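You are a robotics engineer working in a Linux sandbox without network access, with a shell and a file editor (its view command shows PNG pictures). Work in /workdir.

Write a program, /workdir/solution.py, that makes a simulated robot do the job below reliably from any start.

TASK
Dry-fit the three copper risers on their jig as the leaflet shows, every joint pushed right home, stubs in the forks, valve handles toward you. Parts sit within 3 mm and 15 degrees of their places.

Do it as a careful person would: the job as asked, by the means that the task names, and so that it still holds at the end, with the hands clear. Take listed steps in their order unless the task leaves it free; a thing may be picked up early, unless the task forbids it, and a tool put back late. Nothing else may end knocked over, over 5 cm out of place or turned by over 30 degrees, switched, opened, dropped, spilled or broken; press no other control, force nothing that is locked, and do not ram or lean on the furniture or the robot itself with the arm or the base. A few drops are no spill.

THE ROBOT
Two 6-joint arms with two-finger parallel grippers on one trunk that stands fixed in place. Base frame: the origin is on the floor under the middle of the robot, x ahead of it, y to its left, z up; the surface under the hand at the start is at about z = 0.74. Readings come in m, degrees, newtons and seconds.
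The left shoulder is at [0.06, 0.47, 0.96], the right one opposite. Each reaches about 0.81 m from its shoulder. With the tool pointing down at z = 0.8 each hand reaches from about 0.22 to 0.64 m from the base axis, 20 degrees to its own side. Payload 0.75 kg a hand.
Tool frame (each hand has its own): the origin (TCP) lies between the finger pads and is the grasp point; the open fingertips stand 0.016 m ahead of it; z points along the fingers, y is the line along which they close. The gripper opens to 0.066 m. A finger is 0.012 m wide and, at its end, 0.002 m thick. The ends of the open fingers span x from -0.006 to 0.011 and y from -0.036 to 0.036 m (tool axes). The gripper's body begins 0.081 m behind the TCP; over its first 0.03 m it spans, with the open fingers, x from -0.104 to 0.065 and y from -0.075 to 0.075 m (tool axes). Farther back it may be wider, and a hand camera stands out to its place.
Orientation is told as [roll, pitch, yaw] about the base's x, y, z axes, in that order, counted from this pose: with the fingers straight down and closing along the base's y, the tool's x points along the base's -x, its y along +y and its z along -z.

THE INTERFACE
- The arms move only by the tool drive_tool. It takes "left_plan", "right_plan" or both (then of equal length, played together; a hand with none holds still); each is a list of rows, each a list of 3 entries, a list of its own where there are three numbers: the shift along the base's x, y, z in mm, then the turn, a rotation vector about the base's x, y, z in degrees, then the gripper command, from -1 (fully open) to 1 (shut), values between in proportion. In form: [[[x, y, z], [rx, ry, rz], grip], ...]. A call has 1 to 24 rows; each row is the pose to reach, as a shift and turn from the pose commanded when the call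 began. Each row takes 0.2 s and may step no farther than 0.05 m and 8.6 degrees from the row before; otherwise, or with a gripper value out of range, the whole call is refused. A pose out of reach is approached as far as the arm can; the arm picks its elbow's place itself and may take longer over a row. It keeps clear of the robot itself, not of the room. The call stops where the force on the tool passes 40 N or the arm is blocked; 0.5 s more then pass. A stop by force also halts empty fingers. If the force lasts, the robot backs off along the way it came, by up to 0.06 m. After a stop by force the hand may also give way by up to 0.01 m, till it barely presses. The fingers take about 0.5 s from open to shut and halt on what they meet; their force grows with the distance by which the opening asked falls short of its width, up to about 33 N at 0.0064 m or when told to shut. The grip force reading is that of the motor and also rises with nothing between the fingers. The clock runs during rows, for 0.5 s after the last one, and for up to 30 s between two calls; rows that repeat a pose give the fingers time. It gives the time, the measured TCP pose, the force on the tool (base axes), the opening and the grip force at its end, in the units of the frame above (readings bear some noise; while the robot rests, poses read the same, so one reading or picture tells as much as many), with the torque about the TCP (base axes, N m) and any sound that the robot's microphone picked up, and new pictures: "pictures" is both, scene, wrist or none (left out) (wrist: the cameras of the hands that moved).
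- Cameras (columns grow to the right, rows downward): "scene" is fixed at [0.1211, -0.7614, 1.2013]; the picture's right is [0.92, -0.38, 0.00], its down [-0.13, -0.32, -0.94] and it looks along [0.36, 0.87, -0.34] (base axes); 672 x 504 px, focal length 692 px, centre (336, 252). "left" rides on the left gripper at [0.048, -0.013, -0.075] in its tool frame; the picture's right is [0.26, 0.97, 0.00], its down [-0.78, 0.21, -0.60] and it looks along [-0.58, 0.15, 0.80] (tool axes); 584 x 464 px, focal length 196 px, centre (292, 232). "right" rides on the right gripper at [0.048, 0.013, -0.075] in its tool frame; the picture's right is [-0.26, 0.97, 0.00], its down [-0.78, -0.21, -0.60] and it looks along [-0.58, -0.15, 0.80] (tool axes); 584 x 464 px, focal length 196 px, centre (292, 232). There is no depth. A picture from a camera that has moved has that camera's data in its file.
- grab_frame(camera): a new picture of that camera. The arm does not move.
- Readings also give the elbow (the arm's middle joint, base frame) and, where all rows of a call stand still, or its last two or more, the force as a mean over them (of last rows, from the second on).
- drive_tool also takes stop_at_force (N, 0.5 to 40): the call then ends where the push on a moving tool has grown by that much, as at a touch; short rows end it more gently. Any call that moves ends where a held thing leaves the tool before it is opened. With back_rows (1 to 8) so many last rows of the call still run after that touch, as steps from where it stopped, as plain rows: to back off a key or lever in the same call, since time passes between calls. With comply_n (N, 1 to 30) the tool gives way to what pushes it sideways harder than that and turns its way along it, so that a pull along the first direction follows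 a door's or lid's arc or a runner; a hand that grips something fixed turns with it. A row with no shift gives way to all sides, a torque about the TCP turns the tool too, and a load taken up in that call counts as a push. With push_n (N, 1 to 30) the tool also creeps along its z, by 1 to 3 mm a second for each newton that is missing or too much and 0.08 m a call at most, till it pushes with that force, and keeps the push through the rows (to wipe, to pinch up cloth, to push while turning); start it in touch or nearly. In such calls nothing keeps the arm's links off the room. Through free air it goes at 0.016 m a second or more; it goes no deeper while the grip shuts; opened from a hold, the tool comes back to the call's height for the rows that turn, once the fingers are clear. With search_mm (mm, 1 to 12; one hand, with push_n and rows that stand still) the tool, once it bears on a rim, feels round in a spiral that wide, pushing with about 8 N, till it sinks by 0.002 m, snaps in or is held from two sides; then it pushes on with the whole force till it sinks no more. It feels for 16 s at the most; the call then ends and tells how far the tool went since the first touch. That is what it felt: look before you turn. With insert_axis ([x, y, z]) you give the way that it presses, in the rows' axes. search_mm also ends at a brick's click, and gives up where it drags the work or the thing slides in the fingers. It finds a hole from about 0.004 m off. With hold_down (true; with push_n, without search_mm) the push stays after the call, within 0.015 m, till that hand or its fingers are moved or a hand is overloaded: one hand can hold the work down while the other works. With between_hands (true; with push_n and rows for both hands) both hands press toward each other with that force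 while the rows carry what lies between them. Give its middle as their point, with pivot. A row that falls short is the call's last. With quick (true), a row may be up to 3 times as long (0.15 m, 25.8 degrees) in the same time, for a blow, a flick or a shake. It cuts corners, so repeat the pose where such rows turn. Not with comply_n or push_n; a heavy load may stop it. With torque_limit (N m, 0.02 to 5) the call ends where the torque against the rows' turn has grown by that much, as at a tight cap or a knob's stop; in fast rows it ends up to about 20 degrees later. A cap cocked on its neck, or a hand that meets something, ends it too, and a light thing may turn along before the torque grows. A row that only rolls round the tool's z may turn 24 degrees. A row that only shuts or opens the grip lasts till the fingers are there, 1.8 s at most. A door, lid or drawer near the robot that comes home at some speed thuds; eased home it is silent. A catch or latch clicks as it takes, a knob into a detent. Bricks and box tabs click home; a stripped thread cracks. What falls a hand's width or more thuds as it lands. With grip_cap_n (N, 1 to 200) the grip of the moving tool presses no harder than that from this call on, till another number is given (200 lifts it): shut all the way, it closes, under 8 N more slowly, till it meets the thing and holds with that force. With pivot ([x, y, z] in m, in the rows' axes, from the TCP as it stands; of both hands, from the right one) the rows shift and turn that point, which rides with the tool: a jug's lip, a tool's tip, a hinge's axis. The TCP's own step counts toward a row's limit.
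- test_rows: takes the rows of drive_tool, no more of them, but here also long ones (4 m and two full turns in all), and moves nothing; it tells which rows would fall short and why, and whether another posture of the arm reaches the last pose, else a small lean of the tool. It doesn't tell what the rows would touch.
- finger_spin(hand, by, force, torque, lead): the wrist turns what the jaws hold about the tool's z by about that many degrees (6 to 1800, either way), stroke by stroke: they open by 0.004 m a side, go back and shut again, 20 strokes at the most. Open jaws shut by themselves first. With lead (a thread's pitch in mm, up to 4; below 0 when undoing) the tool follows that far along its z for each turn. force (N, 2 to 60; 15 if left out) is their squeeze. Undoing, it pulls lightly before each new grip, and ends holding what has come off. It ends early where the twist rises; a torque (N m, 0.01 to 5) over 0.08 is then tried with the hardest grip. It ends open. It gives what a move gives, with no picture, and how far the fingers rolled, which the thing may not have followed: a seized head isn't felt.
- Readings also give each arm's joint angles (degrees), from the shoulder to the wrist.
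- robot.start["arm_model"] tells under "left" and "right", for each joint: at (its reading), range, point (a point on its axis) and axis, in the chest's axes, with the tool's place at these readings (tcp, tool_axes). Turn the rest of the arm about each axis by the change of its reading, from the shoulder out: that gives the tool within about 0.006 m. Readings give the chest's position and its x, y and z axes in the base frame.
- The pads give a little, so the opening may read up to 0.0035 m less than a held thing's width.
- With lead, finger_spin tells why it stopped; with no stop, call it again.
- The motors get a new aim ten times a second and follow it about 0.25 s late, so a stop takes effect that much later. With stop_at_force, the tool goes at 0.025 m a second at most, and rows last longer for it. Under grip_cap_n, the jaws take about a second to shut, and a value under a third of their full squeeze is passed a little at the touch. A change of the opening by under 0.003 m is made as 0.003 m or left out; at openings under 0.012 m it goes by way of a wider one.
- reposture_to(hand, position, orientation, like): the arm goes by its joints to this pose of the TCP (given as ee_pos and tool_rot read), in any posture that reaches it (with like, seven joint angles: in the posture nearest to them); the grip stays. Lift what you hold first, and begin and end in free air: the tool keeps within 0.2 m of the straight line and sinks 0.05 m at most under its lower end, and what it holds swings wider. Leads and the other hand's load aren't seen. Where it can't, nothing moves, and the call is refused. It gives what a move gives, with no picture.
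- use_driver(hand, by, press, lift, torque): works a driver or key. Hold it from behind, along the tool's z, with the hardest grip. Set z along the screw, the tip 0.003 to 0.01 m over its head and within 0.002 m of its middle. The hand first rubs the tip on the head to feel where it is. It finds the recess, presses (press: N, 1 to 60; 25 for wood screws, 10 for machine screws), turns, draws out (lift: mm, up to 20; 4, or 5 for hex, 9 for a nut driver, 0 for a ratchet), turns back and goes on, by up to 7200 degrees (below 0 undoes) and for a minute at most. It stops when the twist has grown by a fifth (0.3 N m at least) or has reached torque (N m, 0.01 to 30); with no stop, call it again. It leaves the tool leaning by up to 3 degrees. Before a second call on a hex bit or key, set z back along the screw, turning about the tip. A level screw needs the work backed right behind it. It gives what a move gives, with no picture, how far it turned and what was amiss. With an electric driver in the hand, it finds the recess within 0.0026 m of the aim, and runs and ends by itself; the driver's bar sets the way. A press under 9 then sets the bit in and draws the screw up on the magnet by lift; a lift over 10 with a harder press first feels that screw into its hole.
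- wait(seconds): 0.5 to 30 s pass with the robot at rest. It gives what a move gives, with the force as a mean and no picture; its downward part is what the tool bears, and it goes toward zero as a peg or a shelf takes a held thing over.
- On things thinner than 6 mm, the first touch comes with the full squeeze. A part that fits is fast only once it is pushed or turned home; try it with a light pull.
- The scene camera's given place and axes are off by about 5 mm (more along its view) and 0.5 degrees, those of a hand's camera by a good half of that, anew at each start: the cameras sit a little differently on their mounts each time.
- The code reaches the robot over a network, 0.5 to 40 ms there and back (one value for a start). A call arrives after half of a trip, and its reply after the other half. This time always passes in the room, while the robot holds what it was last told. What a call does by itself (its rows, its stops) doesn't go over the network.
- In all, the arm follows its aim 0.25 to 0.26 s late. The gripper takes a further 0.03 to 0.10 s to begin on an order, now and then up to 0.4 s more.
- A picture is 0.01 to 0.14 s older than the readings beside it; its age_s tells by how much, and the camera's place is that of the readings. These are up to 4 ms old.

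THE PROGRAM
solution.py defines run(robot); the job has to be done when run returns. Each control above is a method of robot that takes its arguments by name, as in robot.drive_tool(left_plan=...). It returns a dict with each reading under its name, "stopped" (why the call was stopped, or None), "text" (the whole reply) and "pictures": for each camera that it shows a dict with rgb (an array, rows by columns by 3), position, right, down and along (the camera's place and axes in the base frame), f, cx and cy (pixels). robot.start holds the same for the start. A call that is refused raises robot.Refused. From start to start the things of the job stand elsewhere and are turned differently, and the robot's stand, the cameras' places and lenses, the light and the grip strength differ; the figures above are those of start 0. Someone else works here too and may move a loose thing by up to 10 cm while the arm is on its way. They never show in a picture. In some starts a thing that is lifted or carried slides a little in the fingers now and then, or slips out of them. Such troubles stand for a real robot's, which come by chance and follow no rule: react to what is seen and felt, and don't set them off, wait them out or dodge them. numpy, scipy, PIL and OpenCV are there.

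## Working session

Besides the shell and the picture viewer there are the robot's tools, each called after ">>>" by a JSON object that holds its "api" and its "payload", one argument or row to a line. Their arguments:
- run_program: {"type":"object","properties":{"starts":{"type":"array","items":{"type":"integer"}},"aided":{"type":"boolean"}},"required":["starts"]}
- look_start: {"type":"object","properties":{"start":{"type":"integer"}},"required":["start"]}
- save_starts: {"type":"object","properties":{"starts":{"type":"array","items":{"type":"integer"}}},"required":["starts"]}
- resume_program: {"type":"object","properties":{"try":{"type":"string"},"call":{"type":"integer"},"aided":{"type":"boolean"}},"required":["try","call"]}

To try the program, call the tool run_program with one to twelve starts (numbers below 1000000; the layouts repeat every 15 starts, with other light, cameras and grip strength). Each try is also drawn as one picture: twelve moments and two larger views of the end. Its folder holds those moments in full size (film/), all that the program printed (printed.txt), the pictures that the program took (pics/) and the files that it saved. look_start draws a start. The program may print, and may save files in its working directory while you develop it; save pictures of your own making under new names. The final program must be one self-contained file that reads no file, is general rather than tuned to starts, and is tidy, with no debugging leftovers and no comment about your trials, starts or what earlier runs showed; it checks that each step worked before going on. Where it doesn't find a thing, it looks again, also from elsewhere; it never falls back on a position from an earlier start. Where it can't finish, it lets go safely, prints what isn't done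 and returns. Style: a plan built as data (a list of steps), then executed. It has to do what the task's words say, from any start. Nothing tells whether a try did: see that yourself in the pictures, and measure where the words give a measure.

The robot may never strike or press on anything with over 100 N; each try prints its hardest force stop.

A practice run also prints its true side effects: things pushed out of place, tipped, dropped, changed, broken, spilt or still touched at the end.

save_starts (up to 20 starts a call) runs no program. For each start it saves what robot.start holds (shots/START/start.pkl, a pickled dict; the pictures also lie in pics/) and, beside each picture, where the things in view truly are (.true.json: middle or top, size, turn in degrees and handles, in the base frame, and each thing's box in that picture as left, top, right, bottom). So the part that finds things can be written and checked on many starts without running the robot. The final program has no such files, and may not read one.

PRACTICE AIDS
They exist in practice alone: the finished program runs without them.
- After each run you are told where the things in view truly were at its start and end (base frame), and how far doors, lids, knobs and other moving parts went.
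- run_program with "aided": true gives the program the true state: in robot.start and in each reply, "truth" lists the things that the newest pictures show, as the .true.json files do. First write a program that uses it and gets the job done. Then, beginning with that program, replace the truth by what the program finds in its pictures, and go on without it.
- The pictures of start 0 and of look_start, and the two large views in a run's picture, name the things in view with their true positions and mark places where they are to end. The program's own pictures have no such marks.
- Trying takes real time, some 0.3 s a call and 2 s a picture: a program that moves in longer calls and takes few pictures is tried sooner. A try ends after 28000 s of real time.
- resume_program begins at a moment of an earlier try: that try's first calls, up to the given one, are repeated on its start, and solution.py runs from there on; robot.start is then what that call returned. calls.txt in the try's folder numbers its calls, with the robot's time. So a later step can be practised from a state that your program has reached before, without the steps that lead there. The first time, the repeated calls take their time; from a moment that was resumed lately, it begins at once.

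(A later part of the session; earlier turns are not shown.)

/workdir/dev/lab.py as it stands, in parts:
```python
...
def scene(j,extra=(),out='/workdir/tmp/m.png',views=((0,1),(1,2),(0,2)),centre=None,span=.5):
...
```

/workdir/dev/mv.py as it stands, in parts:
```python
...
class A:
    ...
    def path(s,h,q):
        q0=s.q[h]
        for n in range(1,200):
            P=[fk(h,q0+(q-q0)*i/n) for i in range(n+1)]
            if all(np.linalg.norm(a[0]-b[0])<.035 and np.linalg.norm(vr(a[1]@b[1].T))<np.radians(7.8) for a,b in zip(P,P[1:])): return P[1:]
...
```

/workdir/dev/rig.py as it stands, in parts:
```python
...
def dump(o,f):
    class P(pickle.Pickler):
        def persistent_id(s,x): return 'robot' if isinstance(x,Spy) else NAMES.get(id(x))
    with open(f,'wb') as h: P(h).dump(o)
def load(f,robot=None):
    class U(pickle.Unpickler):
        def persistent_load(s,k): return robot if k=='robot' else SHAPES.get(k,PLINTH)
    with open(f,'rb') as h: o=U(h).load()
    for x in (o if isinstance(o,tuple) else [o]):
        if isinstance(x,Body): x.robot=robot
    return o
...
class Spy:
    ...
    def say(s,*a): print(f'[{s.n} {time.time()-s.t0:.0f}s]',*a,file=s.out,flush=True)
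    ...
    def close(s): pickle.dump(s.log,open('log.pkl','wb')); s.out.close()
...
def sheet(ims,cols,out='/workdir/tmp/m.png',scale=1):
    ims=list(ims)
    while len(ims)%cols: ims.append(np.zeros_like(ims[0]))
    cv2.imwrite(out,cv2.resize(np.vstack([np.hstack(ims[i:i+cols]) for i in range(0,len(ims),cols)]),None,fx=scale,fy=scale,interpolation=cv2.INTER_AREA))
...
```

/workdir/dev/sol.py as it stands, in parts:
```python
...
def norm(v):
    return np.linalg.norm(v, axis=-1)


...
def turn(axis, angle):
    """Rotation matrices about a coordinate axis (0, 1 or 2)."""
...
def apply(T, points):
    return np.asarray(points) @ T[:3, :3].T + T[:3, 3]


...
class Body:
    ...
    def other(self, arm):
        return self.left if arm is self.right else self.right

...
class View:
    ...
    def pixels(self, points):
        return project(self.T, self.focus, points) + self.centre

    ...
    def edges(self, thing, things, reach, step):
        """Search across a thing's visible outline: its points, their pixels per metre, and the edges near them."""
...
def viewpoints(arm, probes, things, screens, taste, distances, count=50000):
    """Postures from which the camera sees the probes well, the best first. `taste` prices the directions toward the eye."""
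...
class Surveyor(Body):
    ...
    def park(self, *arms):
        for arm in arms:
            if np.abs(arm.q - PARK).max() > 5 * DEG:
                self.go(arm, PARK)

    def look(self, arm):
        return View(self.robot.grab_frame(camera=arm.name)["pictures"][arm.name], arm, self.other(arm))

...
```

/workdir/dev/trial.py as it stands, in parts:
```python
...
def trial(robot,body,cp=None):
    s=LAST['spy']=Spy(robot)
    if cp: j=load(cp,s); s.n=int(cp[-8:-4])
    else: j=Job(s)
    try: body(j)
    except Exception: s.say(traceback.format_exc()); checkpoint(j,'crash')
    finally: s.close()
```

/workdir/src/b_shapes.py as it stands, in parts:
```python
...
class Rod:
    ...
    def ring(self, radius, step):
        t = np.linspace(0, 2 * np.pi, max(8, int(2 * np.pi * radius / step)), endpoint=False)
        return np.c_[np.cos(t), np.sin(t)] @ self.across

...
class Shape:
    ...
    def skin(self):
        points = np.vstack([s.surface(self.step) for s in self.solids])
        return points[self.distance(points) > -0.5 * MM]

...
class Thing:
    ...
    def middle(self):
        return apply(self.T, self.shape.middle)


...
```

```bash
cd /workdir; head -70 runs/036_start0/exp.txt | cut -c1-260
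```

```text
[590 3s] take blue valve@[-153, 112] L c4.0 hold[0, 0, 20] d2 az-16/t20/r-2 > az55/t20/r-0 STAGE[-170, 80, 7]
[593 9s]   sight True 0.55 [ 1.2 -1.2 -0.7] [-0. -0. -0.] [397.3 113.4 761.6] 
[597 15s]   width 0.0232
[603 28s]   set down
[603 28s] take blue valve@[-170, 81] L c3.8 hold[0, 0, 20] d2 az25/t50/r-0 > az-15/t50/r-0
[606 31s]   sight True 0.56 [ 2.4  0.  -0.4] [-0. -0. -3.] [381.   83.7 761.9] 
[609 38s]   width 0.0224
[611 51s]   watch d93 axis85 own100
[613 53s]   meas [ 0.7  0.8 30.2] tilt 1 0.50 0.37 bias [ 0.8  0.1 -0.5] slip [-2.6  1.2 -0.8] [-1. -1. -1.] shor[0.7 0.2 -1.0|0 -0 0] medi(545,0,801 t0 y-41) tee(537,0,845 t180 y90) long(485,-1,845 t90 y-27) shor(545,-1,880 t0 y140)
[615 57s]      hover [15.3  0.8]
[617 58s]   meas [ 0.2  1.9 15.5] tilt 0 0.45 0.40 bias [ 0.2 -0.4 -0.9] slip [-2.1  1.1 -2.1] [-1. -2. -0.] shor[-0.1 0.2 -0.3|1 -0 -0] medi(545,0,801 t0 y-41) tee(537,0,845 t180 y90) long(485,-1,845 t90 y-48) shor(545,0,880 t0 y140)
[619 61s]      hover [15.5  0.9]
[620 64s]      push to 8.2 0.5N -> 13.6 aside 1.1 [-4.4, 4.6, 3.9]
[621 67s]      hover [15.9  0.1]
[622 70s]      push to 8.2 0.5N -> 14.1 aside 2.5 [0.7, -0.1, 2.8]
[623 74s]      hover [17.6  1.1]
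[624 77s]      push to 8.2 0.5N -> 13.6 aside 0.6 [-6.0, 7.9, 3.8]
[626 78s]   meas [ 0.8  0.  14.1] tilt 0 0.38 0.48 bias [ 0.1 -0.3 -0.9] slip [-2.8  1.3 -2. ] [-1. -1. -0.] shor[-0.1 -0.1 -0.3|1 1 -0] medi(545,0,800 t0 y-41) tee(537,-1,845 t180 y90) long(485,-1,845 t90 y82) shor(545,-1,879 t1 y139)
[629 86s]      hover [15.9  1. ]
[630 88s]      push to 8.2 0.5N -> 14.3 aside 1.7 [-2.4, 3.2, 3.6]
[631 91s]      hover [16.4  1.1]
[632 94s]      push to 8.2 0.5N -> 14.1 aside 1.0 [-1.6, 3.0, 3.6]
[633 97s]      hover [17.5  0.8]
[634 101s]      push to 8.2 0.5N -> 14.0 aside 1.4 [-3.8, 3.6, 3.7]
[636 102s]   meas [ 0.5 -1.5 14.2] tilt 0 0.37 0.50 bias [ 0.1 -0.2 -1. ] slip [-2.8  1.3 -2.1] [-1. -1. -0.] shor[0.1 -0.2 -0.4|1 -0 -0] medi(545,0,800 t0 y-41) tee(537,-1,845 t180 y90) long(485,0,845 t90 y85) shor(545,-1,879 t1 y138)
[637 106s]      hover [17.   0.6]
[638 109s]      push to 8.2 0.5N -> 14.4 aside 1.9 [-0.4, 1.8, 4.2]
[639 111s]      hover [17.2  0.4]
[640 115s]      push to 8.2 0.5N -> 14.6 aside 1.4 [-2.0, 2.5, 4.5]
[641 119s]      hover [18.   0.3]
[642 122s]      push to 8.2 0.5N -> 14.3 aside 1.8 [-4.3, 5.1, 4.6]
[644 124s]   meas [-0.1 -2.8 15. ] tilt 0 0.41 0.52 bias [ 0.3 -0.4 -1.3] slip [-2.5  1.2 -2.3] [-1. -1. -0.] shor[0.4 0.2 -0.9|-2 1 0] medi(545,-1,801 t1 y-41) tee(538,-1,845 t179 y89) long(486,0,845 t90 y41) shor(546,-2,879 t2 y138)
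[645 128s]      hover [16.   0.3]
[647 130s]   meas [ 0.1  0.3 16.1] tilt 0 0.50 0.51 bias [ 0.7 -0.4 -1.5] slip [-2.6  1.2 -2.2] [-1. -1. -0.] shor[0.3 0.3 -0.7|-1 0 -0] medi(545,0,801 t1 y-41) tee(538,-1,845 t179 y89) long(486,0,845 t89 y-4) shor(546,-2,880 t1 y138)
[647 130s]      hover [16.1  0.4]
[648 134s]      push to 8.2 0.5N -> 15.1 aside 1.2 [-5.6, 6.8, 4.5]
[649 138s]      hover [16.1  0.4]
[650 142s]      push to 8.2 0.5N -> 15.0 aside 2.7 [0.0, 0.3, 4.9]
[651 146s]      hover [15.9  0.5]
[652 150s]      push to 8.2 0.5N -> 15.1 aside 1.6 [-5.2, 6.8, 4.0]
[654 151s]   meas [ 0.9 -1.  15.5] tilt 1 0.41 0.49 bias [ 0.8 -0.4 -1.8] slip [-2.6  1.2 -2.2] [-1. -1. -0.] shor[0.5 0.6 -0.8|-1 1 0] medi(545,0,800 t1 y-41) tee(537,-1,845 t179 y89) long(486,0,845 t90 y26) shor(546,-2,879 t2 y137)
[655 155s]      hover [15.8  0.7]
[656 159s]      push to 8.2 0.5N -> 15.2 aside 1.0 [-5.7, 7.9, 3.7]
[656 159s]      hover [15.2  1. ]
[657 162s]      push to 8.2 0.5N -> 15.1 aside 1.1 [-3.4, 5.0, 5.7]
[657 162s]      hover [15.1  1.1]
[658 165s]      push to 8.2 0.5N -> 15.1 aside 1.3 [-3.1, 4.0, 5.5]
[660 167s]   meas None 0.24 0.50 bias [ 0.8 -0.8 -2.1] slip [-2.6  1.1 -2.3] [-1. -1. -0.] shor[0.6 0.2 -0.5|1 1 -0] medi(545,0,800 t1 y-41) tee(538,-1,845 t179 y89) long(486,0,845 t90 y-4) shor(546,-1,879 t2 y136)
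[662 169s]   meas [ 1.   1.3 16. ] tilt 1 0.30 0.50 bias [ 1.1 -1.  -2.6] slip [-2.5  1.1 -2.3] [-1. -1. -0.] shor[0.2 0.1 -0.9|1 0 -0] medi(545,0,800 t1 y-41) tee(538,-1,845 t179 y89) long(486,0,845 t90 y-3) shor(546,-1,879 t2 y136)
[663 171s]      hover [15.9  1.1]
[664 174s]      push to 8.2 0.5N -> 16.0 aside 1.5 [0.1, 0.7, 5.1]
[666 180s]      hover [17.8  0.2]
[667 183s]      push to 8.2 0.5N -> 15.9 aside 1.0 [-4.5, 6.6, 6.1]
[667 183s]      hover [15.9  1. ]
[668 186s]      push to 8.2 0.5N -> 16.3 aside 2.2 [-1.5, 3.1, 6.1]
[670 187s]   meas [ 0.6 -1.9 16.3] tilt 1 0.39 0.51 bias [ 1.1 -1.1 -2.9] slip [-2.5  1.1 -2.3] [-1. -1. -0.] shor[0.4 0.2 -0.7|1 1 -0] medi(545,-1,800 t1 y-41) tee(538,-1,845 t178 y89) long(485,0,845 t90 y50) shor(546,-2,879 t2 y134)
[671 189s]      hover [16.1  1.1]
[672 193s]      push to 8.2 0.5N -> 16.1 aside 1.5 [-0.6, 1.3, 6.1]
[673 195s]      hover [16.  1.]
[674 198s]      push to 8.2 0.5N -> 15.8 aside 1.1 [-2.6, 2.8, 6.9]
[674 198s]      hover [15.8  1.1]
[675 200s]      push to 8.2 0.5N -> 15.8 aside 1.1 [-3.9, 5.4, 6.4]
[677 202s]   meas [ 0.1 -1.1 16.7] tilt 1 0.44 0.50 bias [ 1.3 -1.6 -3.2] slip [-2.6  0.9 -2.4] [-0. -1. -0.] shor[0.7 0.1 -1.0|-1 2 0] medi(545,0,800 t1 y-41) tee(538,-1,845 t179 y88) long(486,1,845 t90 y28) shor(546,-1,879 t2 y134)
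[677 202s]      hover [16.7  1.1]
[678 205s]      push to 8.2 0.5N -> 16.7 aside 1.2 [-0.5, 0.2, 8.1]
[678 205s]      hover [16.7  1.2]
[679 209s]      push to 8.2 0.5N -> 16.9 aside 1.1 [-2.7, 3.2, 7.1]
[679 209s]      hover [16.9  1.1]
[680 212s]      push to 8.2 0.5N -> 16.6 aside 1.3 [-2.8, 4.1, 7.2]
[682 214s]   meas [ 0.5  0.7 16.9] tilt 1 0.32 0.53 bias [ 1.6 -1.6 -3.7] slip [-2.4  0.9 -2.5] [-1. -1. -0.] shor[1.1 -0.3 -0.9|0 1 -0] medi(545,0,800 t1 y-41) tee(538,-1,845 t179 y89) long(486,1,845 t90 y-21) shor(547,-1,879 t3 y134)
```

View /workdir/runs/036_start0/0617_m.jpg

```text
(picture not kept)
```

View /workdir/runs/036_start0/0966_m.jpg

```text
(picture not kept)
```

```bash
cd /workdir; ls runs/036_start0/fits | tr '\n' ' '; grep -n "watch\|RECOVER\|take\|==" runs/036_start0/exp.txt | cut -c1-200; cat > tmp/v1.py <<'E'
import sys; sys.path.insert(0,'/workdir/dev')
from rig import *
def loadfit(f):
    V,things,loose,a,k,seen=load(f)
    for v in V: v.rgb=cv2.imdecode(v.rgb,1)
    return V,things,loose,a,k,seen
if __name__=='__main__':
    ims=[]
    for n in sys.argv[1:]:
        V,things,loose,a,k,seen=loadfit(n)
        ims+=[cv2.resize(v.rgb[...,::-1],None,fx=1.5,fy=1.5,interpolation=cv2.INTER_CUBIC) for v in V]
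    sheet(ims,2)
E
OMP_NUM_THREADS=1 python3 tmp/v1.py runs/036_start0/fits/0613_measure.pkl runs/036_start0/fits/0961_measure.pkl
```

```text
0593_sights.pkl 0606_sights.pkl 0613_measure.pkl 0617_measure.pkl 0626_measure.pkl 0636_measure.pkl 0644_measure.pkl 0647_measure.pkl 0654_measure.pkl 0660_measure.pkl 0662_measure.pkl 0670_measure.pkl 0677_measure.pkl 0682_measure.pkl 0691_measure.pkl 0700_measure.pkl 0714_measure.pkl 0723_measure.pkl 0727_measure.pkl 0733_measure.pkl 0743_measure.pkl 0749_measure.pkl 0757_measure.pkl 0763_measure.pkl 0768_measure.pkl 0775_measure.pkl 0782_measure.pkl 0786_measure.pkl 0796_measure.pkl 0808_measure.pkl 0816_measure.pkl 0823_measure.pkl 0842_sights.pkl 0849_measure.pkl 0852_measure.pkl 0861_measure.pkl 0866_measure.pkl 0876_measure.pkl 0880_measure.pkl 0887_measure.pkl 0890_measure.pkl 0899_measure.pkl 0905_measure.pkl 0914_measure.pkl 0918_measure.pkl 0925_measure.pkl 0934_measure.pkl 0938_measure.pkl 0948_measure.pkl 0951_measure.pkl 0954_measure.pkl 0961_measure.pkl 0966_measure.pkl 0972_measure.pkl 0976_measure.pkl 0979_measure.pkl 0987_measure.pkl 0991_measure.pkl 0998_measure.pkl 1006_measure.pkl 1016_measure.pkl 1028_measure.pkl 1035_measure.pkl 1:[590 3s] take blue valve@[-153, 112] L c4.0 hold[0, 0, 20] d2 az-16/t20/r-2 > az55/t20/r-0 STAGE[-170, 80, 7]
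5:[603 28s] take blue valve@[-170, 81] L c3.8 hold[0, 0, 20] d2 az25/t50/r-0 > az-15/t50/r-0
8:[611 51s]   watch d93 axis85 own100
99:[725 314s]   watch d133 axis32 own95
193:[831 630s] RECOVER the blue valve does not go home on the cold riser ['persist', 'mount', 'join']
195:[837 649s] == recovered, missing [] clock 1651 cpu 19
196:[837 649s] take blue valve@[-170, 80] L c3.7 hold[0, 0, 20] d2 az25/t50/r-0 > az-15/t50/r-0
199:[847 680s]   watch d99 axis84 own98
220:[878 777s]   watch d135 axis96 own76
239:[903 858s]   watch d144 axis35 own99
265:[936 961s]   watch d117 axis43 own102
289:[970 1069s]   watch d167 axis61 own45
369:[1044 1291s] == crash clock 2007 cpu 43
```

View /workdir/tmp/m.png

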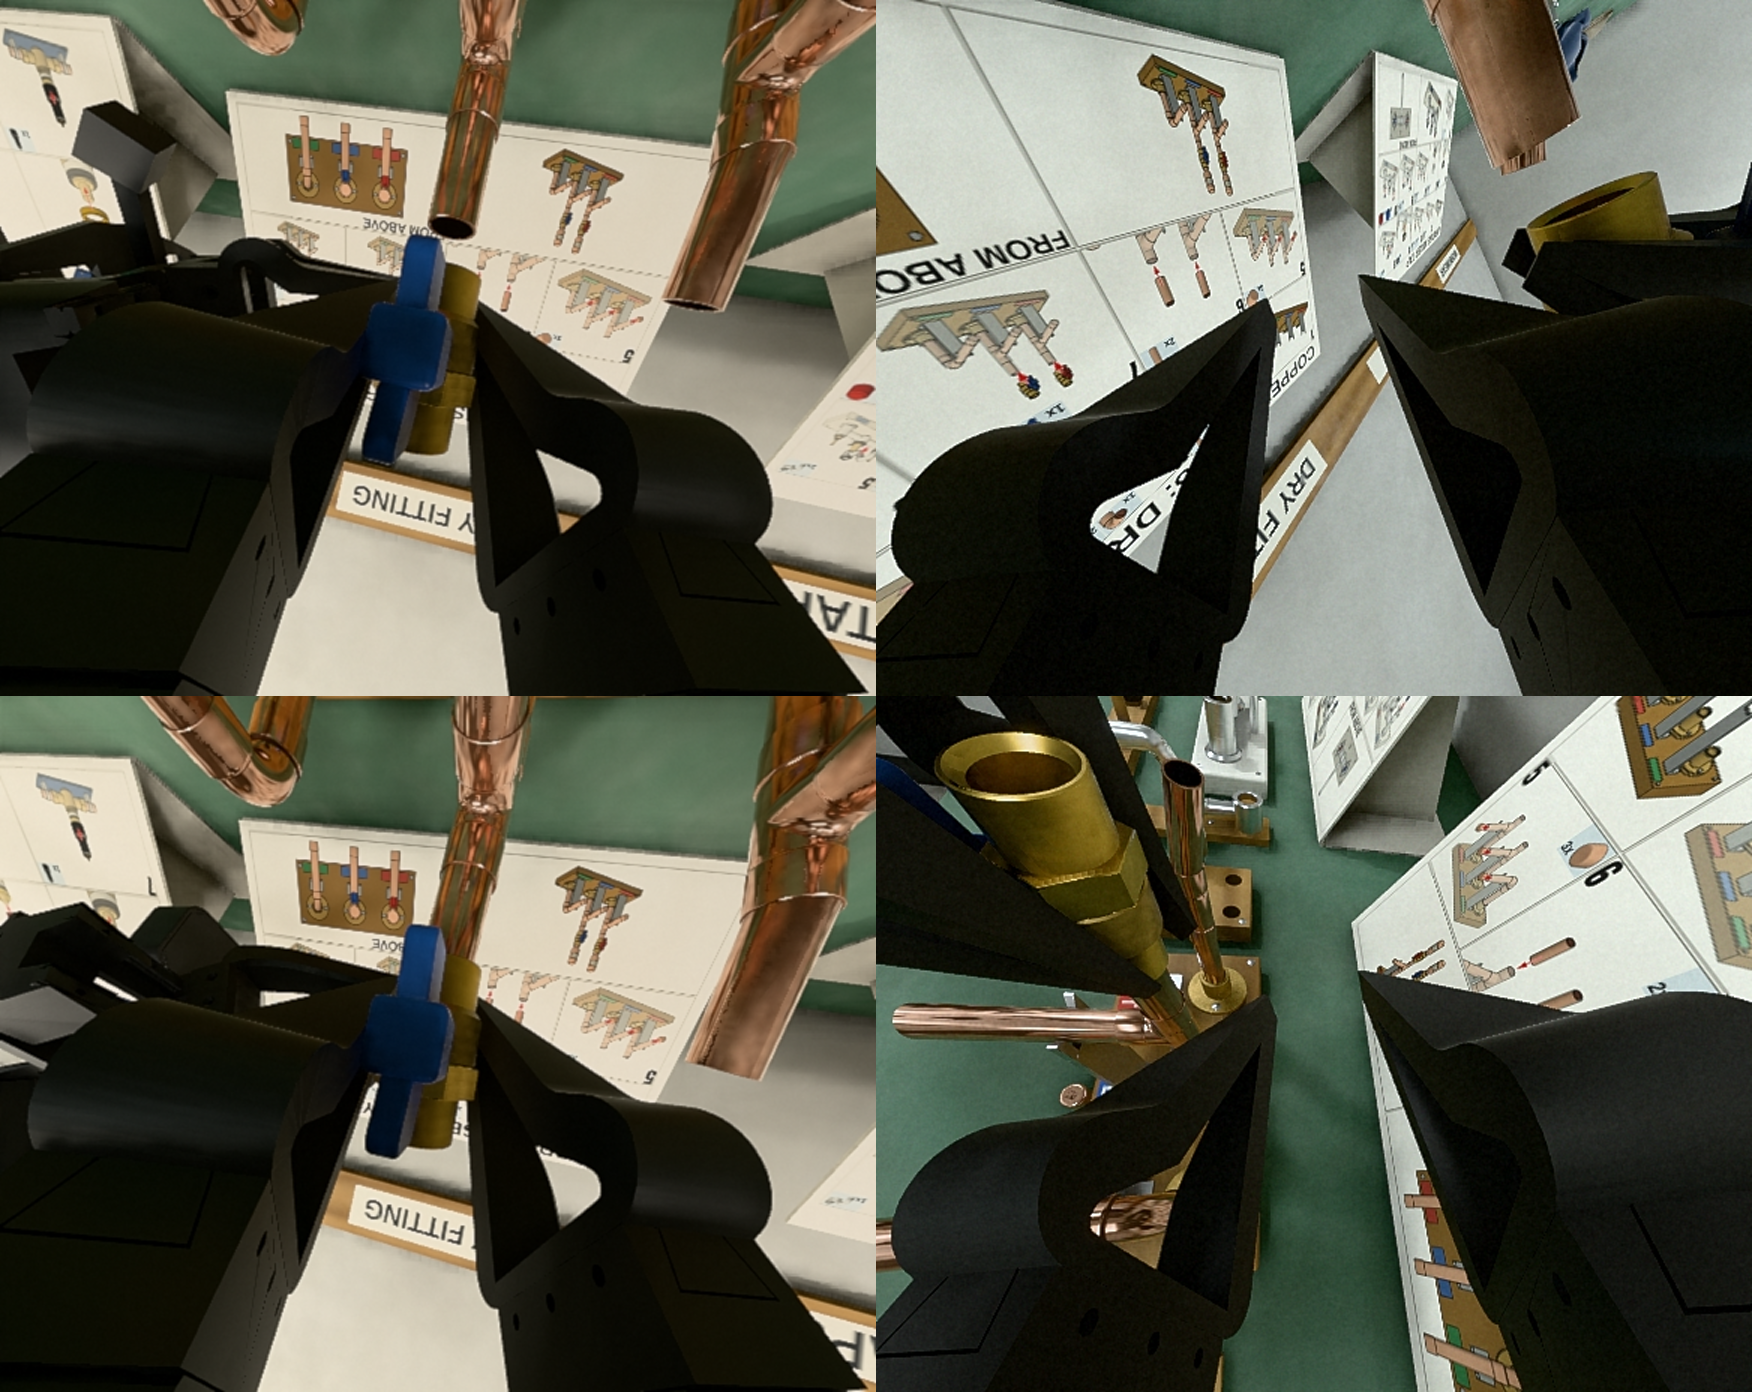

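```bash
cd /workdir; python3 - <<'E'
import json,glob
for f in sorted(glob.glob('shots/*/pics/000_scene.true.json'))[:3]+glob.glob('start0/pics/*scene.true.json'):
    T=json.load(open(f))
    T=T if isinstance(T,list) else T.get('things',T)
    for t in T:
        if 'valve' in t['name'] or 'arrester' in t['name']: print(f,t)
E
cat > tmp/v2.py <<'E'
from v1 import *
ims=[]
for n,i in [('0593_sights',0),('0606_sights',0),('0613_measure',0),('0727_measure',1),('0849_measure',1),('0880_measure',1),('0905_measure',1),('0938_measure',1),('0972_measure',1)]:
    V,things,loose,a,k,seen=loadfit(f'runs/036_start0/fits/{n}.pkl')
    p=[t for t in loose if 'valve' in t.name][0]; v=V[i]
    u=v.pixels(apply(p.T,p.shape.skin)); c=(u.min(0)+u.max(0))/2; size=int(min(np.ptp(u,axis=0).max()*1.15,400))
    x,y=np.clip(c.astype(int)-size//2,0,[584-size,464-size])
    im=cv2.resize(v.rgb[y:y+size,x:x+size,::-1],(600,600),interpolation=cv2.INTER_CUBIC)
    ims.append((255*(im/255)**0.65).astype(np.uint8))
sheet(ims,3)
E
OMP_NUM_THREADS=1 python3 tmp/v2.py
```

```text
shots/0/pics/000_scene.true.json {'name': 'red-handled ball valve', 'centre': [0.612, -0.007, 0.765], 'size': [0.029, 0.048, 0.049], 'yaw': -178.0, 'tilt': 0, 'foot_top_z': [0.74, 0.789], 'box': [445, 305, 472, 347]}
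shots/0/pics/000_scene.true.json {'name': 'water hammer arrester', 'centre': [0.512, 0.249, 0.78], 'size': [0.026, 0.026, 0.08], 'yaw': -34.0, 'tilt': 0, 'foot_top_z': [0.74, 0.819], 'box': [317, 241, 333, 279]}
shots/1/pics/000_scene.true.json {'name': 'red-handled ball valve', 'centre': [0.296, 0.095, 0.765], 'size': [0.029, 0.048, 0.049], 'yaw': 99.0, 'tilt': 0, 'foot_top_z': [0.74, 0.789], 'box': [159, 342, 198, 382]}
shots/1/pics/000_scene.true.json {'name': 'water hammer arrester', 'centre': [0.471, 0.375, 0.78], 'size': [0.026, 0.026, 0.08], 'yaw': -93.0, 'tilt': 0, 'foot_top_z': [0.74, 0.819], 'box': [252, 222, 269, 264]}
shots/10/pics/000_scene.true.json {'name': 'red-handled ball valve', 'centre': [0.364, -0.177, 0.765], 'size': [0.029, 0.048, 0.049], 'yaw': -138.0, 'tilt': 0, 'foot_top_z': [0.74, 0.789], 'box': [470, 372, 516, 421]}
shots/10/pics/000_scene.true.json {'name': 'water hammer arrester', 'centre': [0.452, -0.024, 0.78], 'size': [0.026, 0.026, 0.08], 'yaw': -139.0, 'tilt': 0, 'foot_top_z': [0.74, 0.819], 'box': [432, 284, 454, 341]}
```

View /workdir/tmp/m.png

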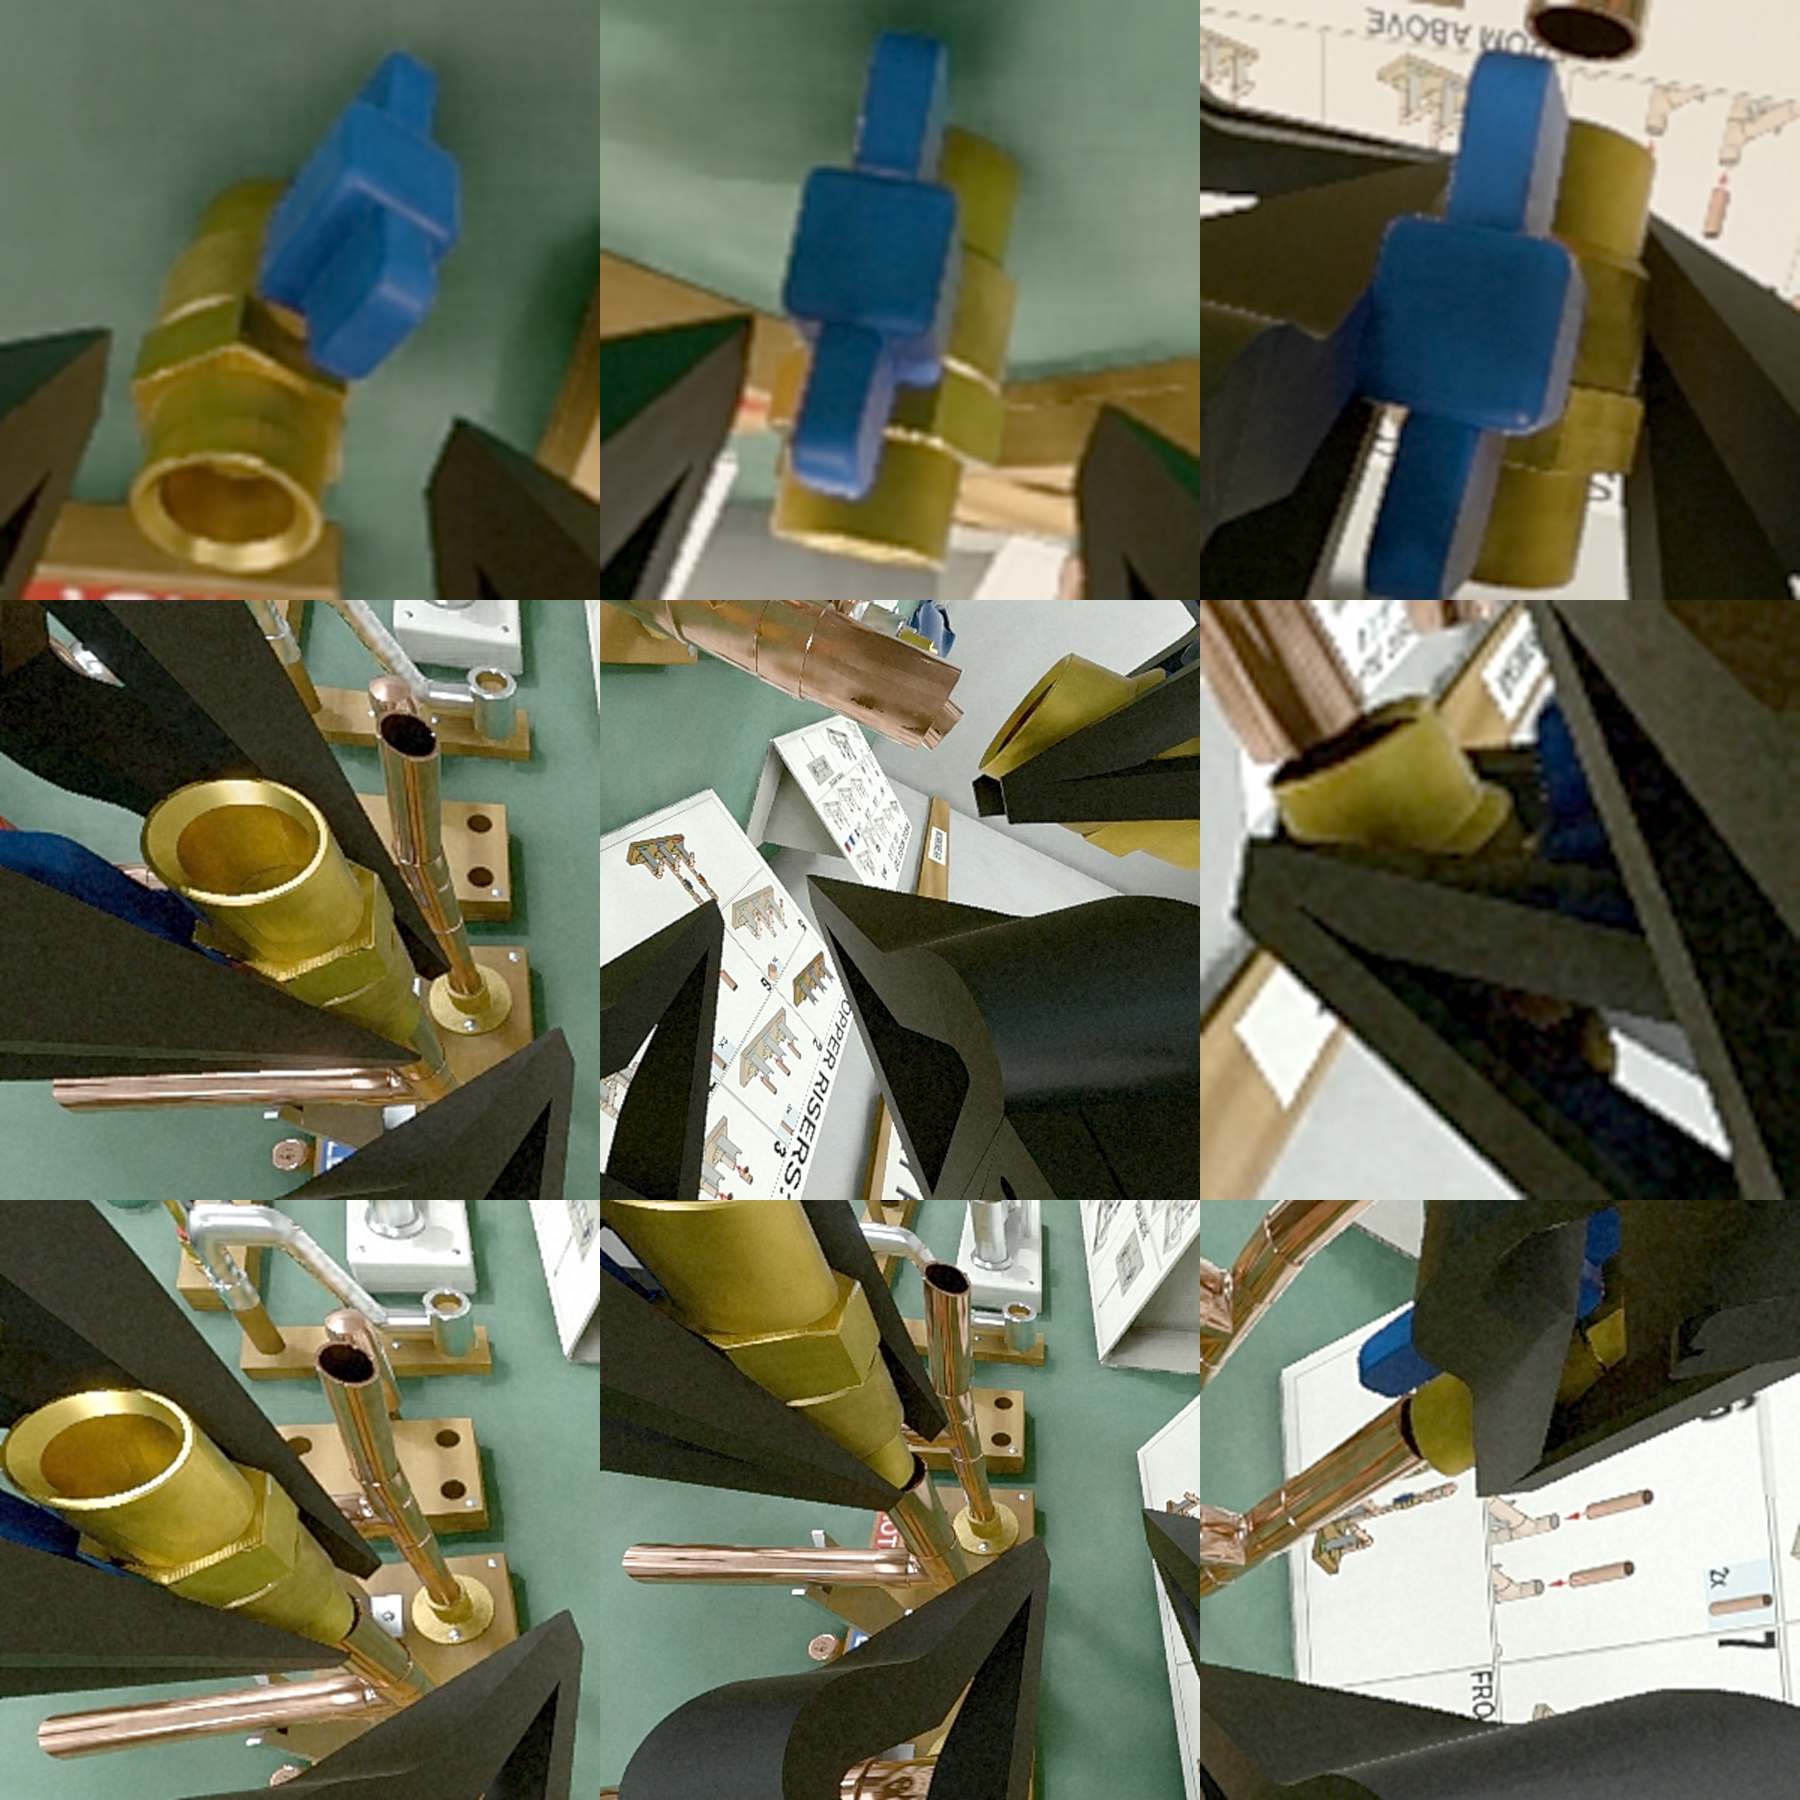

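```bash
cd /workdir; cat > tmp/v3.py <<'E'
from v1 import *
ims=[]
for n in ['0626','0644','0682','0861','0887','0890','0899','0979','0987']:
    V,things,loose,a,k,seen=loadfit(f'runs/036_start0/fits/{n}_measure.pkl')
    p=[t for t in loose if 'valve' in t.name][0]; v=V[1]
    u=v.pixels(apply(p.T,ring(16*MM))); c=(u.min(0)+u.max(0))/2; size=int(min(np.ptp(u,axis=0).max()*1.25,400))
    x,y=np.clip(c.astype(int)-size//2,0,[584-size,464-size])
    im=cv2.resize(v.rgb[y:y+size,x:x+size,::-1],(500,500),interpolation=cv2.INTER_CUBIC)
    ims.append((255*(im/255)**0.65).astype(np.uint8))
sheet(ims,3)
E
OMP_NUM_THREADS=1 python3 tmp/v3.py; sed -n 199,240p runs/036_start0/exp.txt | cut -c1-170
```

```text
[847 680s]   watch d99 axis84 own98
[849 683s]   meas [ 2.1  1.8 29.6] tilt 2 0.48 0.39 bias [-0.1 -0.2 -0. ] slip [-1.9  1.1 -1.5] [-1. -2. -1.] shor[-0.5 0.7 -0.6|0 -0 -0] medi(545,0,800 t0 y-39) tee(537,
[850 687s]      hover [14.8  0.5]
[852 689s]   meas [-0.5  1.7 14.7] tilt 1 0.51 0.41 bias [-0.5 -0.8 -0.4] slip [-1.6  1.2 -2.2] [-1. -1. -0.] shor[-0.5 0.5 0.2|1 0 0] medi(545,0,800 t0 y-39) tee(537,0,8
[853 691s]      hover [16.3  0.3]
[854 695s]      push to 8.2 0.5N -> 13.3 aside 1.7 [-2.6, 3.4, 4.0]
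[856 702s]      hover [18.   0.4]
[857 706s]      push to 8.2 0.5N -> 13.6 aside 1.8 [0.7, -0.7, 3.8]
[858 711s]      hover [17.3  0.3]
[859 715s]      push to 8.2 0.5N -> 13.3 aside 1.3 [-4.6, 6.4, 2.4]
[861 717s]   meas [-0.  -0.5 12.7] tilt 1 0.50 0.41 bias [-0.9 -0.6  0.2] slip [-0.8  0.9 -2.5] [-0. -1. -1.] shor[0.3 -0.3 -0.2|-1 0 0] medi(545,0,800 t0 y-40) tee(537,0
[864 730s]      hover [17.8  1.2]
[866 732s]   meas [ 0.4  0.5 17.8] tilt 1 0.59 0.49 bias [-0.2 -1.1  0.4] slip [-0.9  0.8 -2.7] [-0. -1. -1.] shor[-0.1 0.5 -0.4|-0 -0 -0] medi(545,0,800 t0 y-39) tee(537
[866 732s]      hover [17.8  0.6]
[867 736s]      push to 8.2 0.5N -> 13.0 aside 0.6 [-3.0, 5.1, 3.4]
[868 741s]      hover [15.7  0.7]
[869 745s]      push to 8.2 0.5N -> 12.7 aside 0.9 [-5.5, 8.4, 3.6]
[873 759s]      hover [16.9  0.4]
[874 762s]      push to 8.2 0.5N -> 13.1 aside 1.1 [-2.7, 4.3, 3.0]
[876 764s]   meas [ 0.2 -1.3 12.9] tilt 0 0.64 0.49 bias [-0.7 -1.2  0.2] slip [-0.5  0.7 -3.1] [-1. -1. -1.] shor[-0.1 1.2 -0.1|-0 1 0] medi(545,0,800 t0 y-39) tee(537,0
[877 770s]      hover [15.   0.5]
[878 777s]   watch d135 axis96 own76
[880 779s]   meas [ 1.   0.6 15.8] tilt 0 0.41 0.53 bias [-0.9 -1.3 -0. ] slip [-1.1  1.  -2.6] [-1. -1. -1.] shor[0.6 -0.2 -0.5|-1 -1 -0] medi(545,0,801 t0 y-39) tee(537
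[880 779s]      hover [15.8  1.2]
[881 783s]      push to 8.2 0.5N -> 13.6 aside 0.6 [-5.6, 8.4, 3.0]
[882 788s]      hover [16.5  0.2]
[883 793s]      push to 8.2 0.5N -> 13.5 aside 1.4 [-2.0, 3.4, 2.8]
[884 798s]      hover [16.9  0.5]
[885 801s]      push to 8.2 0.5N -> 13.4 aside 1.0 [-5.7, 7.9, 3.7]
[887 804s]   meas [-2.8 -0.7 13.3] tilt 0 0.47 0.51 bias [-0.4 -1.6 -0.3] slip [-0.7  0.8 -3. ] [-1. -1. -1.] shor[2.0 0.9 -0.2|-0 2 -0] medi(545,0,800 t0 y-39) tee(537,0
[888 809s]      hover [15.   0.8]
[890 811s]   meas [-2.2  0.1 14.3] tilt 0 0.58 0.51 bias [-0.2 -1.6 -0.3] slip [-0.7  0.8 -3. ] [-1. -1. -1.] shor[1.8 1.0 0.4|-0 -2 -0] medi(545,0,801 t0 y-39) tee(538,0
[891 814s]      hover [15.9  0.7]
[892 817s]      push to 8.2 0.5N -> 12.6 aside 0.8 [-5.5, 8.2, 2.4]
[893 822s]      hover [16.2  0.5]
[894 826s]      push to 8.2 0.5N -> 12.8 aside 1.5 [-2.9, 3.6, 2.8]
[896 833s]      hover [17.1  1.2]
[897 837s]      push to 8.2 0.5N -> 12.8 aside 0.9 [-5.4, 7.5, 3.0]
[899 839s]   meas [-0.2  1.1 13.1] tilt 0 0.55 0.50 bias [ 0.4 -2.1 -0.1] slip [-0.8  0.9 -2.9] [-1. -1. -1.] shor[1.1 0.1 0.1|1 1 0] medi(545,0,800 t0 y-40) tee(537,0,84
[901 846s]      hover [16.3  1.1]
[903 858s]   watch d144 axis35 own99
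[905 861s]   meas [ 2.2  0.2 16.1] tilt 1 0.53 0.42 bias [ 0.9 -1.9 -0.2] slip [-1.2  1.  -2.4] [-1. -1. -1.] shor[-1.5 0.4 0.2|0 -1 -0] medi(545,0,800 t0 y-40) tee(537,0
```

View /workdir/tmp/m.png

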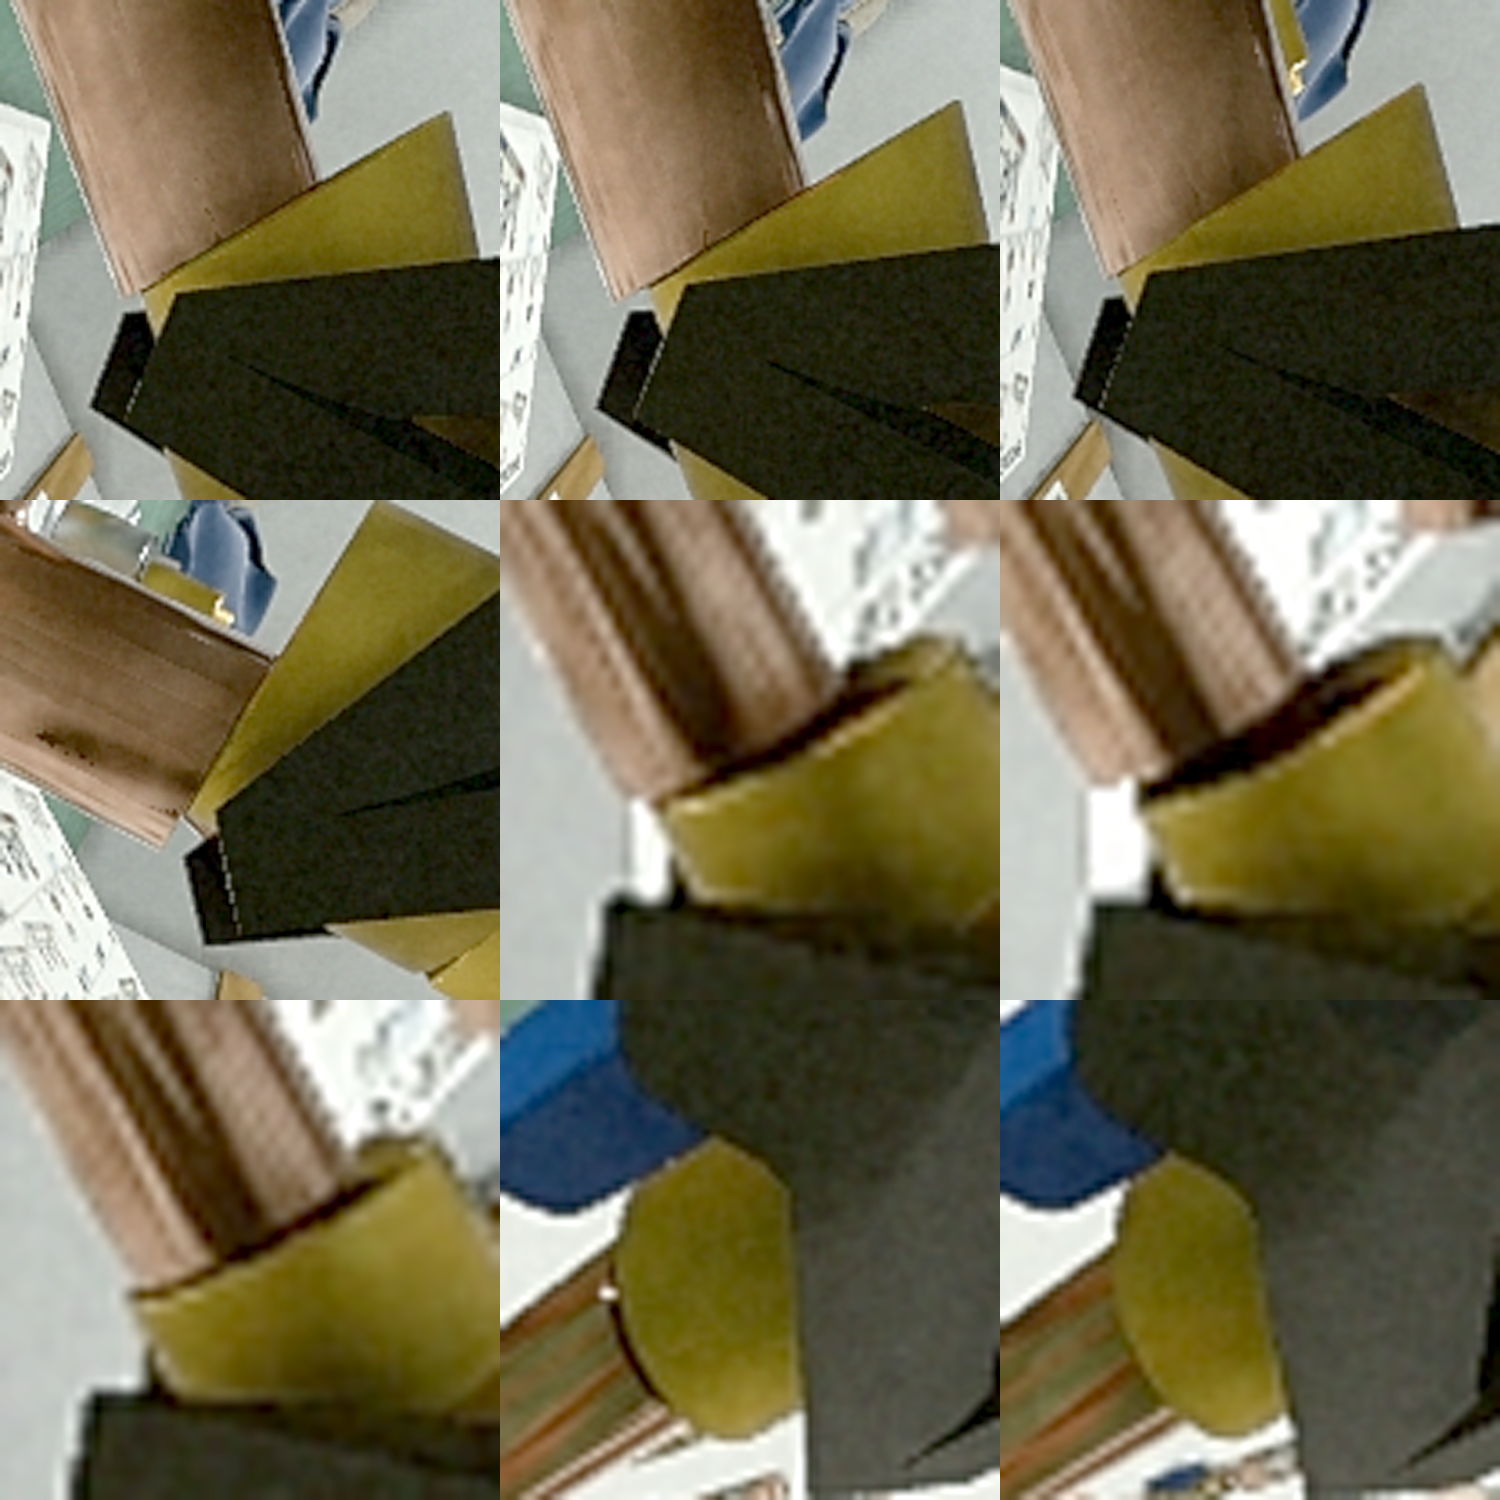

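```bash
cd /workdir; cat > solution.py <<'E'
import sys; sys.path.insert(0,'/workdir/dev')
from trial import *
def body(j):
    out=[]
    j.robot.say([(p.name,(p.middle/MM).round()) for p in j.loose])
    for name in ('blue valve','red valve','arrester'):
        part=min([p for p in j.loose if p.name==name],key=lambda p:p.middle[0])
        for az,el in [(180,20),(130,25),(90,20),(45,35),(-45,35),(-90,20),(-130,25),(180,60),(90,60)]:
            wish=turn(2,az*DEG)@turn(1,-el*DEG)@X
            arm=j.left if part.middle[1]+0.15*wish[1]>0 else j.right
            try:
                j.park(j.other(arm))
                probes=apply(part.T,part.shape.skin[::len(part.shape.skin)//12])
                j.go(arm,*viewpoints(arm,probes,j.things(),j.things(part),lambda way:25*(1-way@wish),(0.085,0.2)))
                out.append((part,j.look(arm)))
                j.robot.say(name,az,el,norm(out[-1][1].eye-part.middle))
            except Trouble as t: j.robot.say(name,az,el,t)
    dump((j,out,j.robot.seen),'close.pkl')
def run(robot): trial(robot,body,'/workdir/runs/034_start0/cp0590.pkl')
E
```

```text
(no output)
```

>>> {"api": "resume_program", "payload": {
  "try": "034_start0",
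  "call": 590,
  "aided": true
}}

```text
start 0: the program ran to its end; ended at 1442 s after 72 calls; force stops 0; side effects: none; picture: runs/037_start0/film.png
truly, at the start (base frame, m): medium cut tube middle [0.408, 0.172, 0.778], turned 90.0 degrees; medium cut tube middle [0.456, 0.218, 0.778], turned 90.0 degrees; medium cut tube middle [0.504, 0.172, 0.778], turned 90.0 degrees; bright copper tee middle [0.299, 0.065, 0.749], turned -164.0 degrees; bright copper tee middle [0.309, -0.16, 0.749], turned -178.0 degrees; bright copper elbow middle [0.367, -0.015, 0.749], turned 149.0 degrees; long cut tube middle [0.613, -0.201, 0.748], turned 8.0 degrees; bright end cap middle [0.643, 0.16, 0.747], turned -131.0 degrees; long cut tube middle [0.432, -0.066, 0.748], turned -3.0 degrees; bright end cap middle [0.629, -0.126, 0.747], turned 5.0 degrees; long cut tube middle [0.39, -0.107, 0.748], turned -11.0 degrees; bright end cap middle [0.296, -0.031, 0.747], turned 83.0 degrees; short cut tube middle [0.465, 0.277, 0.762], turned -109.0 degrees; short cut tube middle [0.353, 0.333, 0.762], turned 53.0 degrees; red-handled ball valve middle [0.612, -0.007, 0.765], turned -178.0 degrees; water hammer arrester middle [0.512, 0.249, 0.78], turned -34.0 degrees
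truly, at the end (base frame, m): medium cut tube middle [0.545, 0.0, 0.801], turned -41.0 degrees; medium cut tube middle [0.545, -0.08, 0.797], turned 90.0 degrees; medium cut tube middle [0.545, 0.08, 0.801], turned -4.0 degrees; bright copper tee middle [0.537, 0.081, 0.845], turned -90.0 degrees; bright copper tee middle [0.537, 0.0, 0.845], turned 90.0 degrees; bright copper elbow middle [0.536, -0.08, 0.836], turned 91.0 degrees; long cut tube middle [0.483, -0.08, 0.845], turned 88.0 degrees; bright end cap middle [0.442, 0.08, 0.844], turned 90.0 degrees; long cut tube middle [0.485, -0.001, 0.845], turned -27.0 degrees; bright end cap middle [0.44, -0.081, 0.844], turned 90.0 degrees; long cut tube middle [0.483, 0.081, 0.845], turned 23.0 degrees; bright end cap middle [0.452, -0.007, 0.747], turned 24.0 degrees; short cut tube middle [0.545, -0.001, 0.88], turned 140.0 degrees; short cut tube middle [0.549, 0.079, 0.889], turned -8.0 degrees; red-handled ball valve middle [0.305, 0.17, 0.765], turned -149.0 degrees; water hammer arrester middle [0.512, 0.249, 0.78], turned -34.0 degrees
```

```bash
cd /workdir; cat runs/037_start0/exp.txt | cut -c1-400 | head -40; cat > tmp/v4.py <<'E'
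from v1 import *
j,out,seen=load('/workdir/runs/037_start0/close.pkl')
def zoom(p,v,N=450,shape=None,gam=0.7,dots=True):
    u=v.pixels(apply(p.T,p.shape.skin)); c=(u.min(0)+u.max(0))/2; size=int(min(np.ptp(u,axis=0).max()*1.15,400))
    x,y=np.clip(c.astype(int)-size//2,0,[584-size,464-size])
    im=cv2.resize(v.rgb[y:y+size,x:x+size,::-1],(N,N),interpolation=cv2.INTER_CUBIC)
    im=(255*(im/255)**gam).astype(np.uint8)
    e=dots and v.edges(p,[p],1,0.8*MM)
    if e:
        for a,b in ((v.pixels(e[0])+.5-(x,y))*N/size).astype(int):
            if 0<=a<N-1 and 0<=b<N-1: im[b:b+2,a:a+2]=(255,0,255)
    return im
if __name__=='__main__':
    sheet([zoom(p,v,400,dots=False) for p,v in out if 'valve' in p.name][:15],5)
E
OMP_NUM_THREADS=1 python3 tmp/v4.py
```

```text
[590 0s] [('arrester', array([345., 257., 778.])), ('blue valve', array([396., 115., 762.])), ('arrester', array([516., 253., 778.])), ('red valve', array([310., 173., 762.]))]
[592 4s] blue valve 180 20 0.09537764217047487
[594 8s] blue valve 130 25 0.098135561721288
[597 28s] blue valve 90 20 0.1077605605515251
[599 33s] blue valve 45 35 0.11855703926310662
[601 36s] blue valve -45 35 0.15151368608962124
[606 49s] blue valve -90 20 0.0933841120907936
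[611 65s] blue valve -130 25 0.11084190100017217
[613 68s] blue valve 180 60 0.10668568134756214
[616 74s] blue valve 90 60 0.09837106296689836
[619 83s] red valve 180 20 0.08979988765434252
[622 92s] red valve 130 25 0.09627351837289415
[624 96s] red valve 90 20 0.1199146047627832
[626 99s] red valve 45 35 0.11808417151912462
[628 102s] red valve -45 35 0.11187669716408313
[631 110s] red valve -90 20 0.09055682949634142
[633 113s] red valve -130 25 0.12165795946865253
[635 117s] red valve 180 60 0.10532212293165825
[638 124s] red valve 90 60 0.09542483308659017
[641 132s] arrester 180 20 0.08995114719084761
[644 143s] arrester 130 25 0.13200879488259082
[647 152s] arrester 90 20 0.10485309364001615
[650 162s] arrester 45 35 0.12038612080713414
[652 165s] arrester -45 35 0.11052693108724702
[655 174s] arrester -90 20 0.09744994752344459
[657 178s] arrester -130 25 0.10636865043749526
[659 180s] arrester 180 60 0.08901605864101299
[662 189s] arrester 90 60 0.09543275070658214
```

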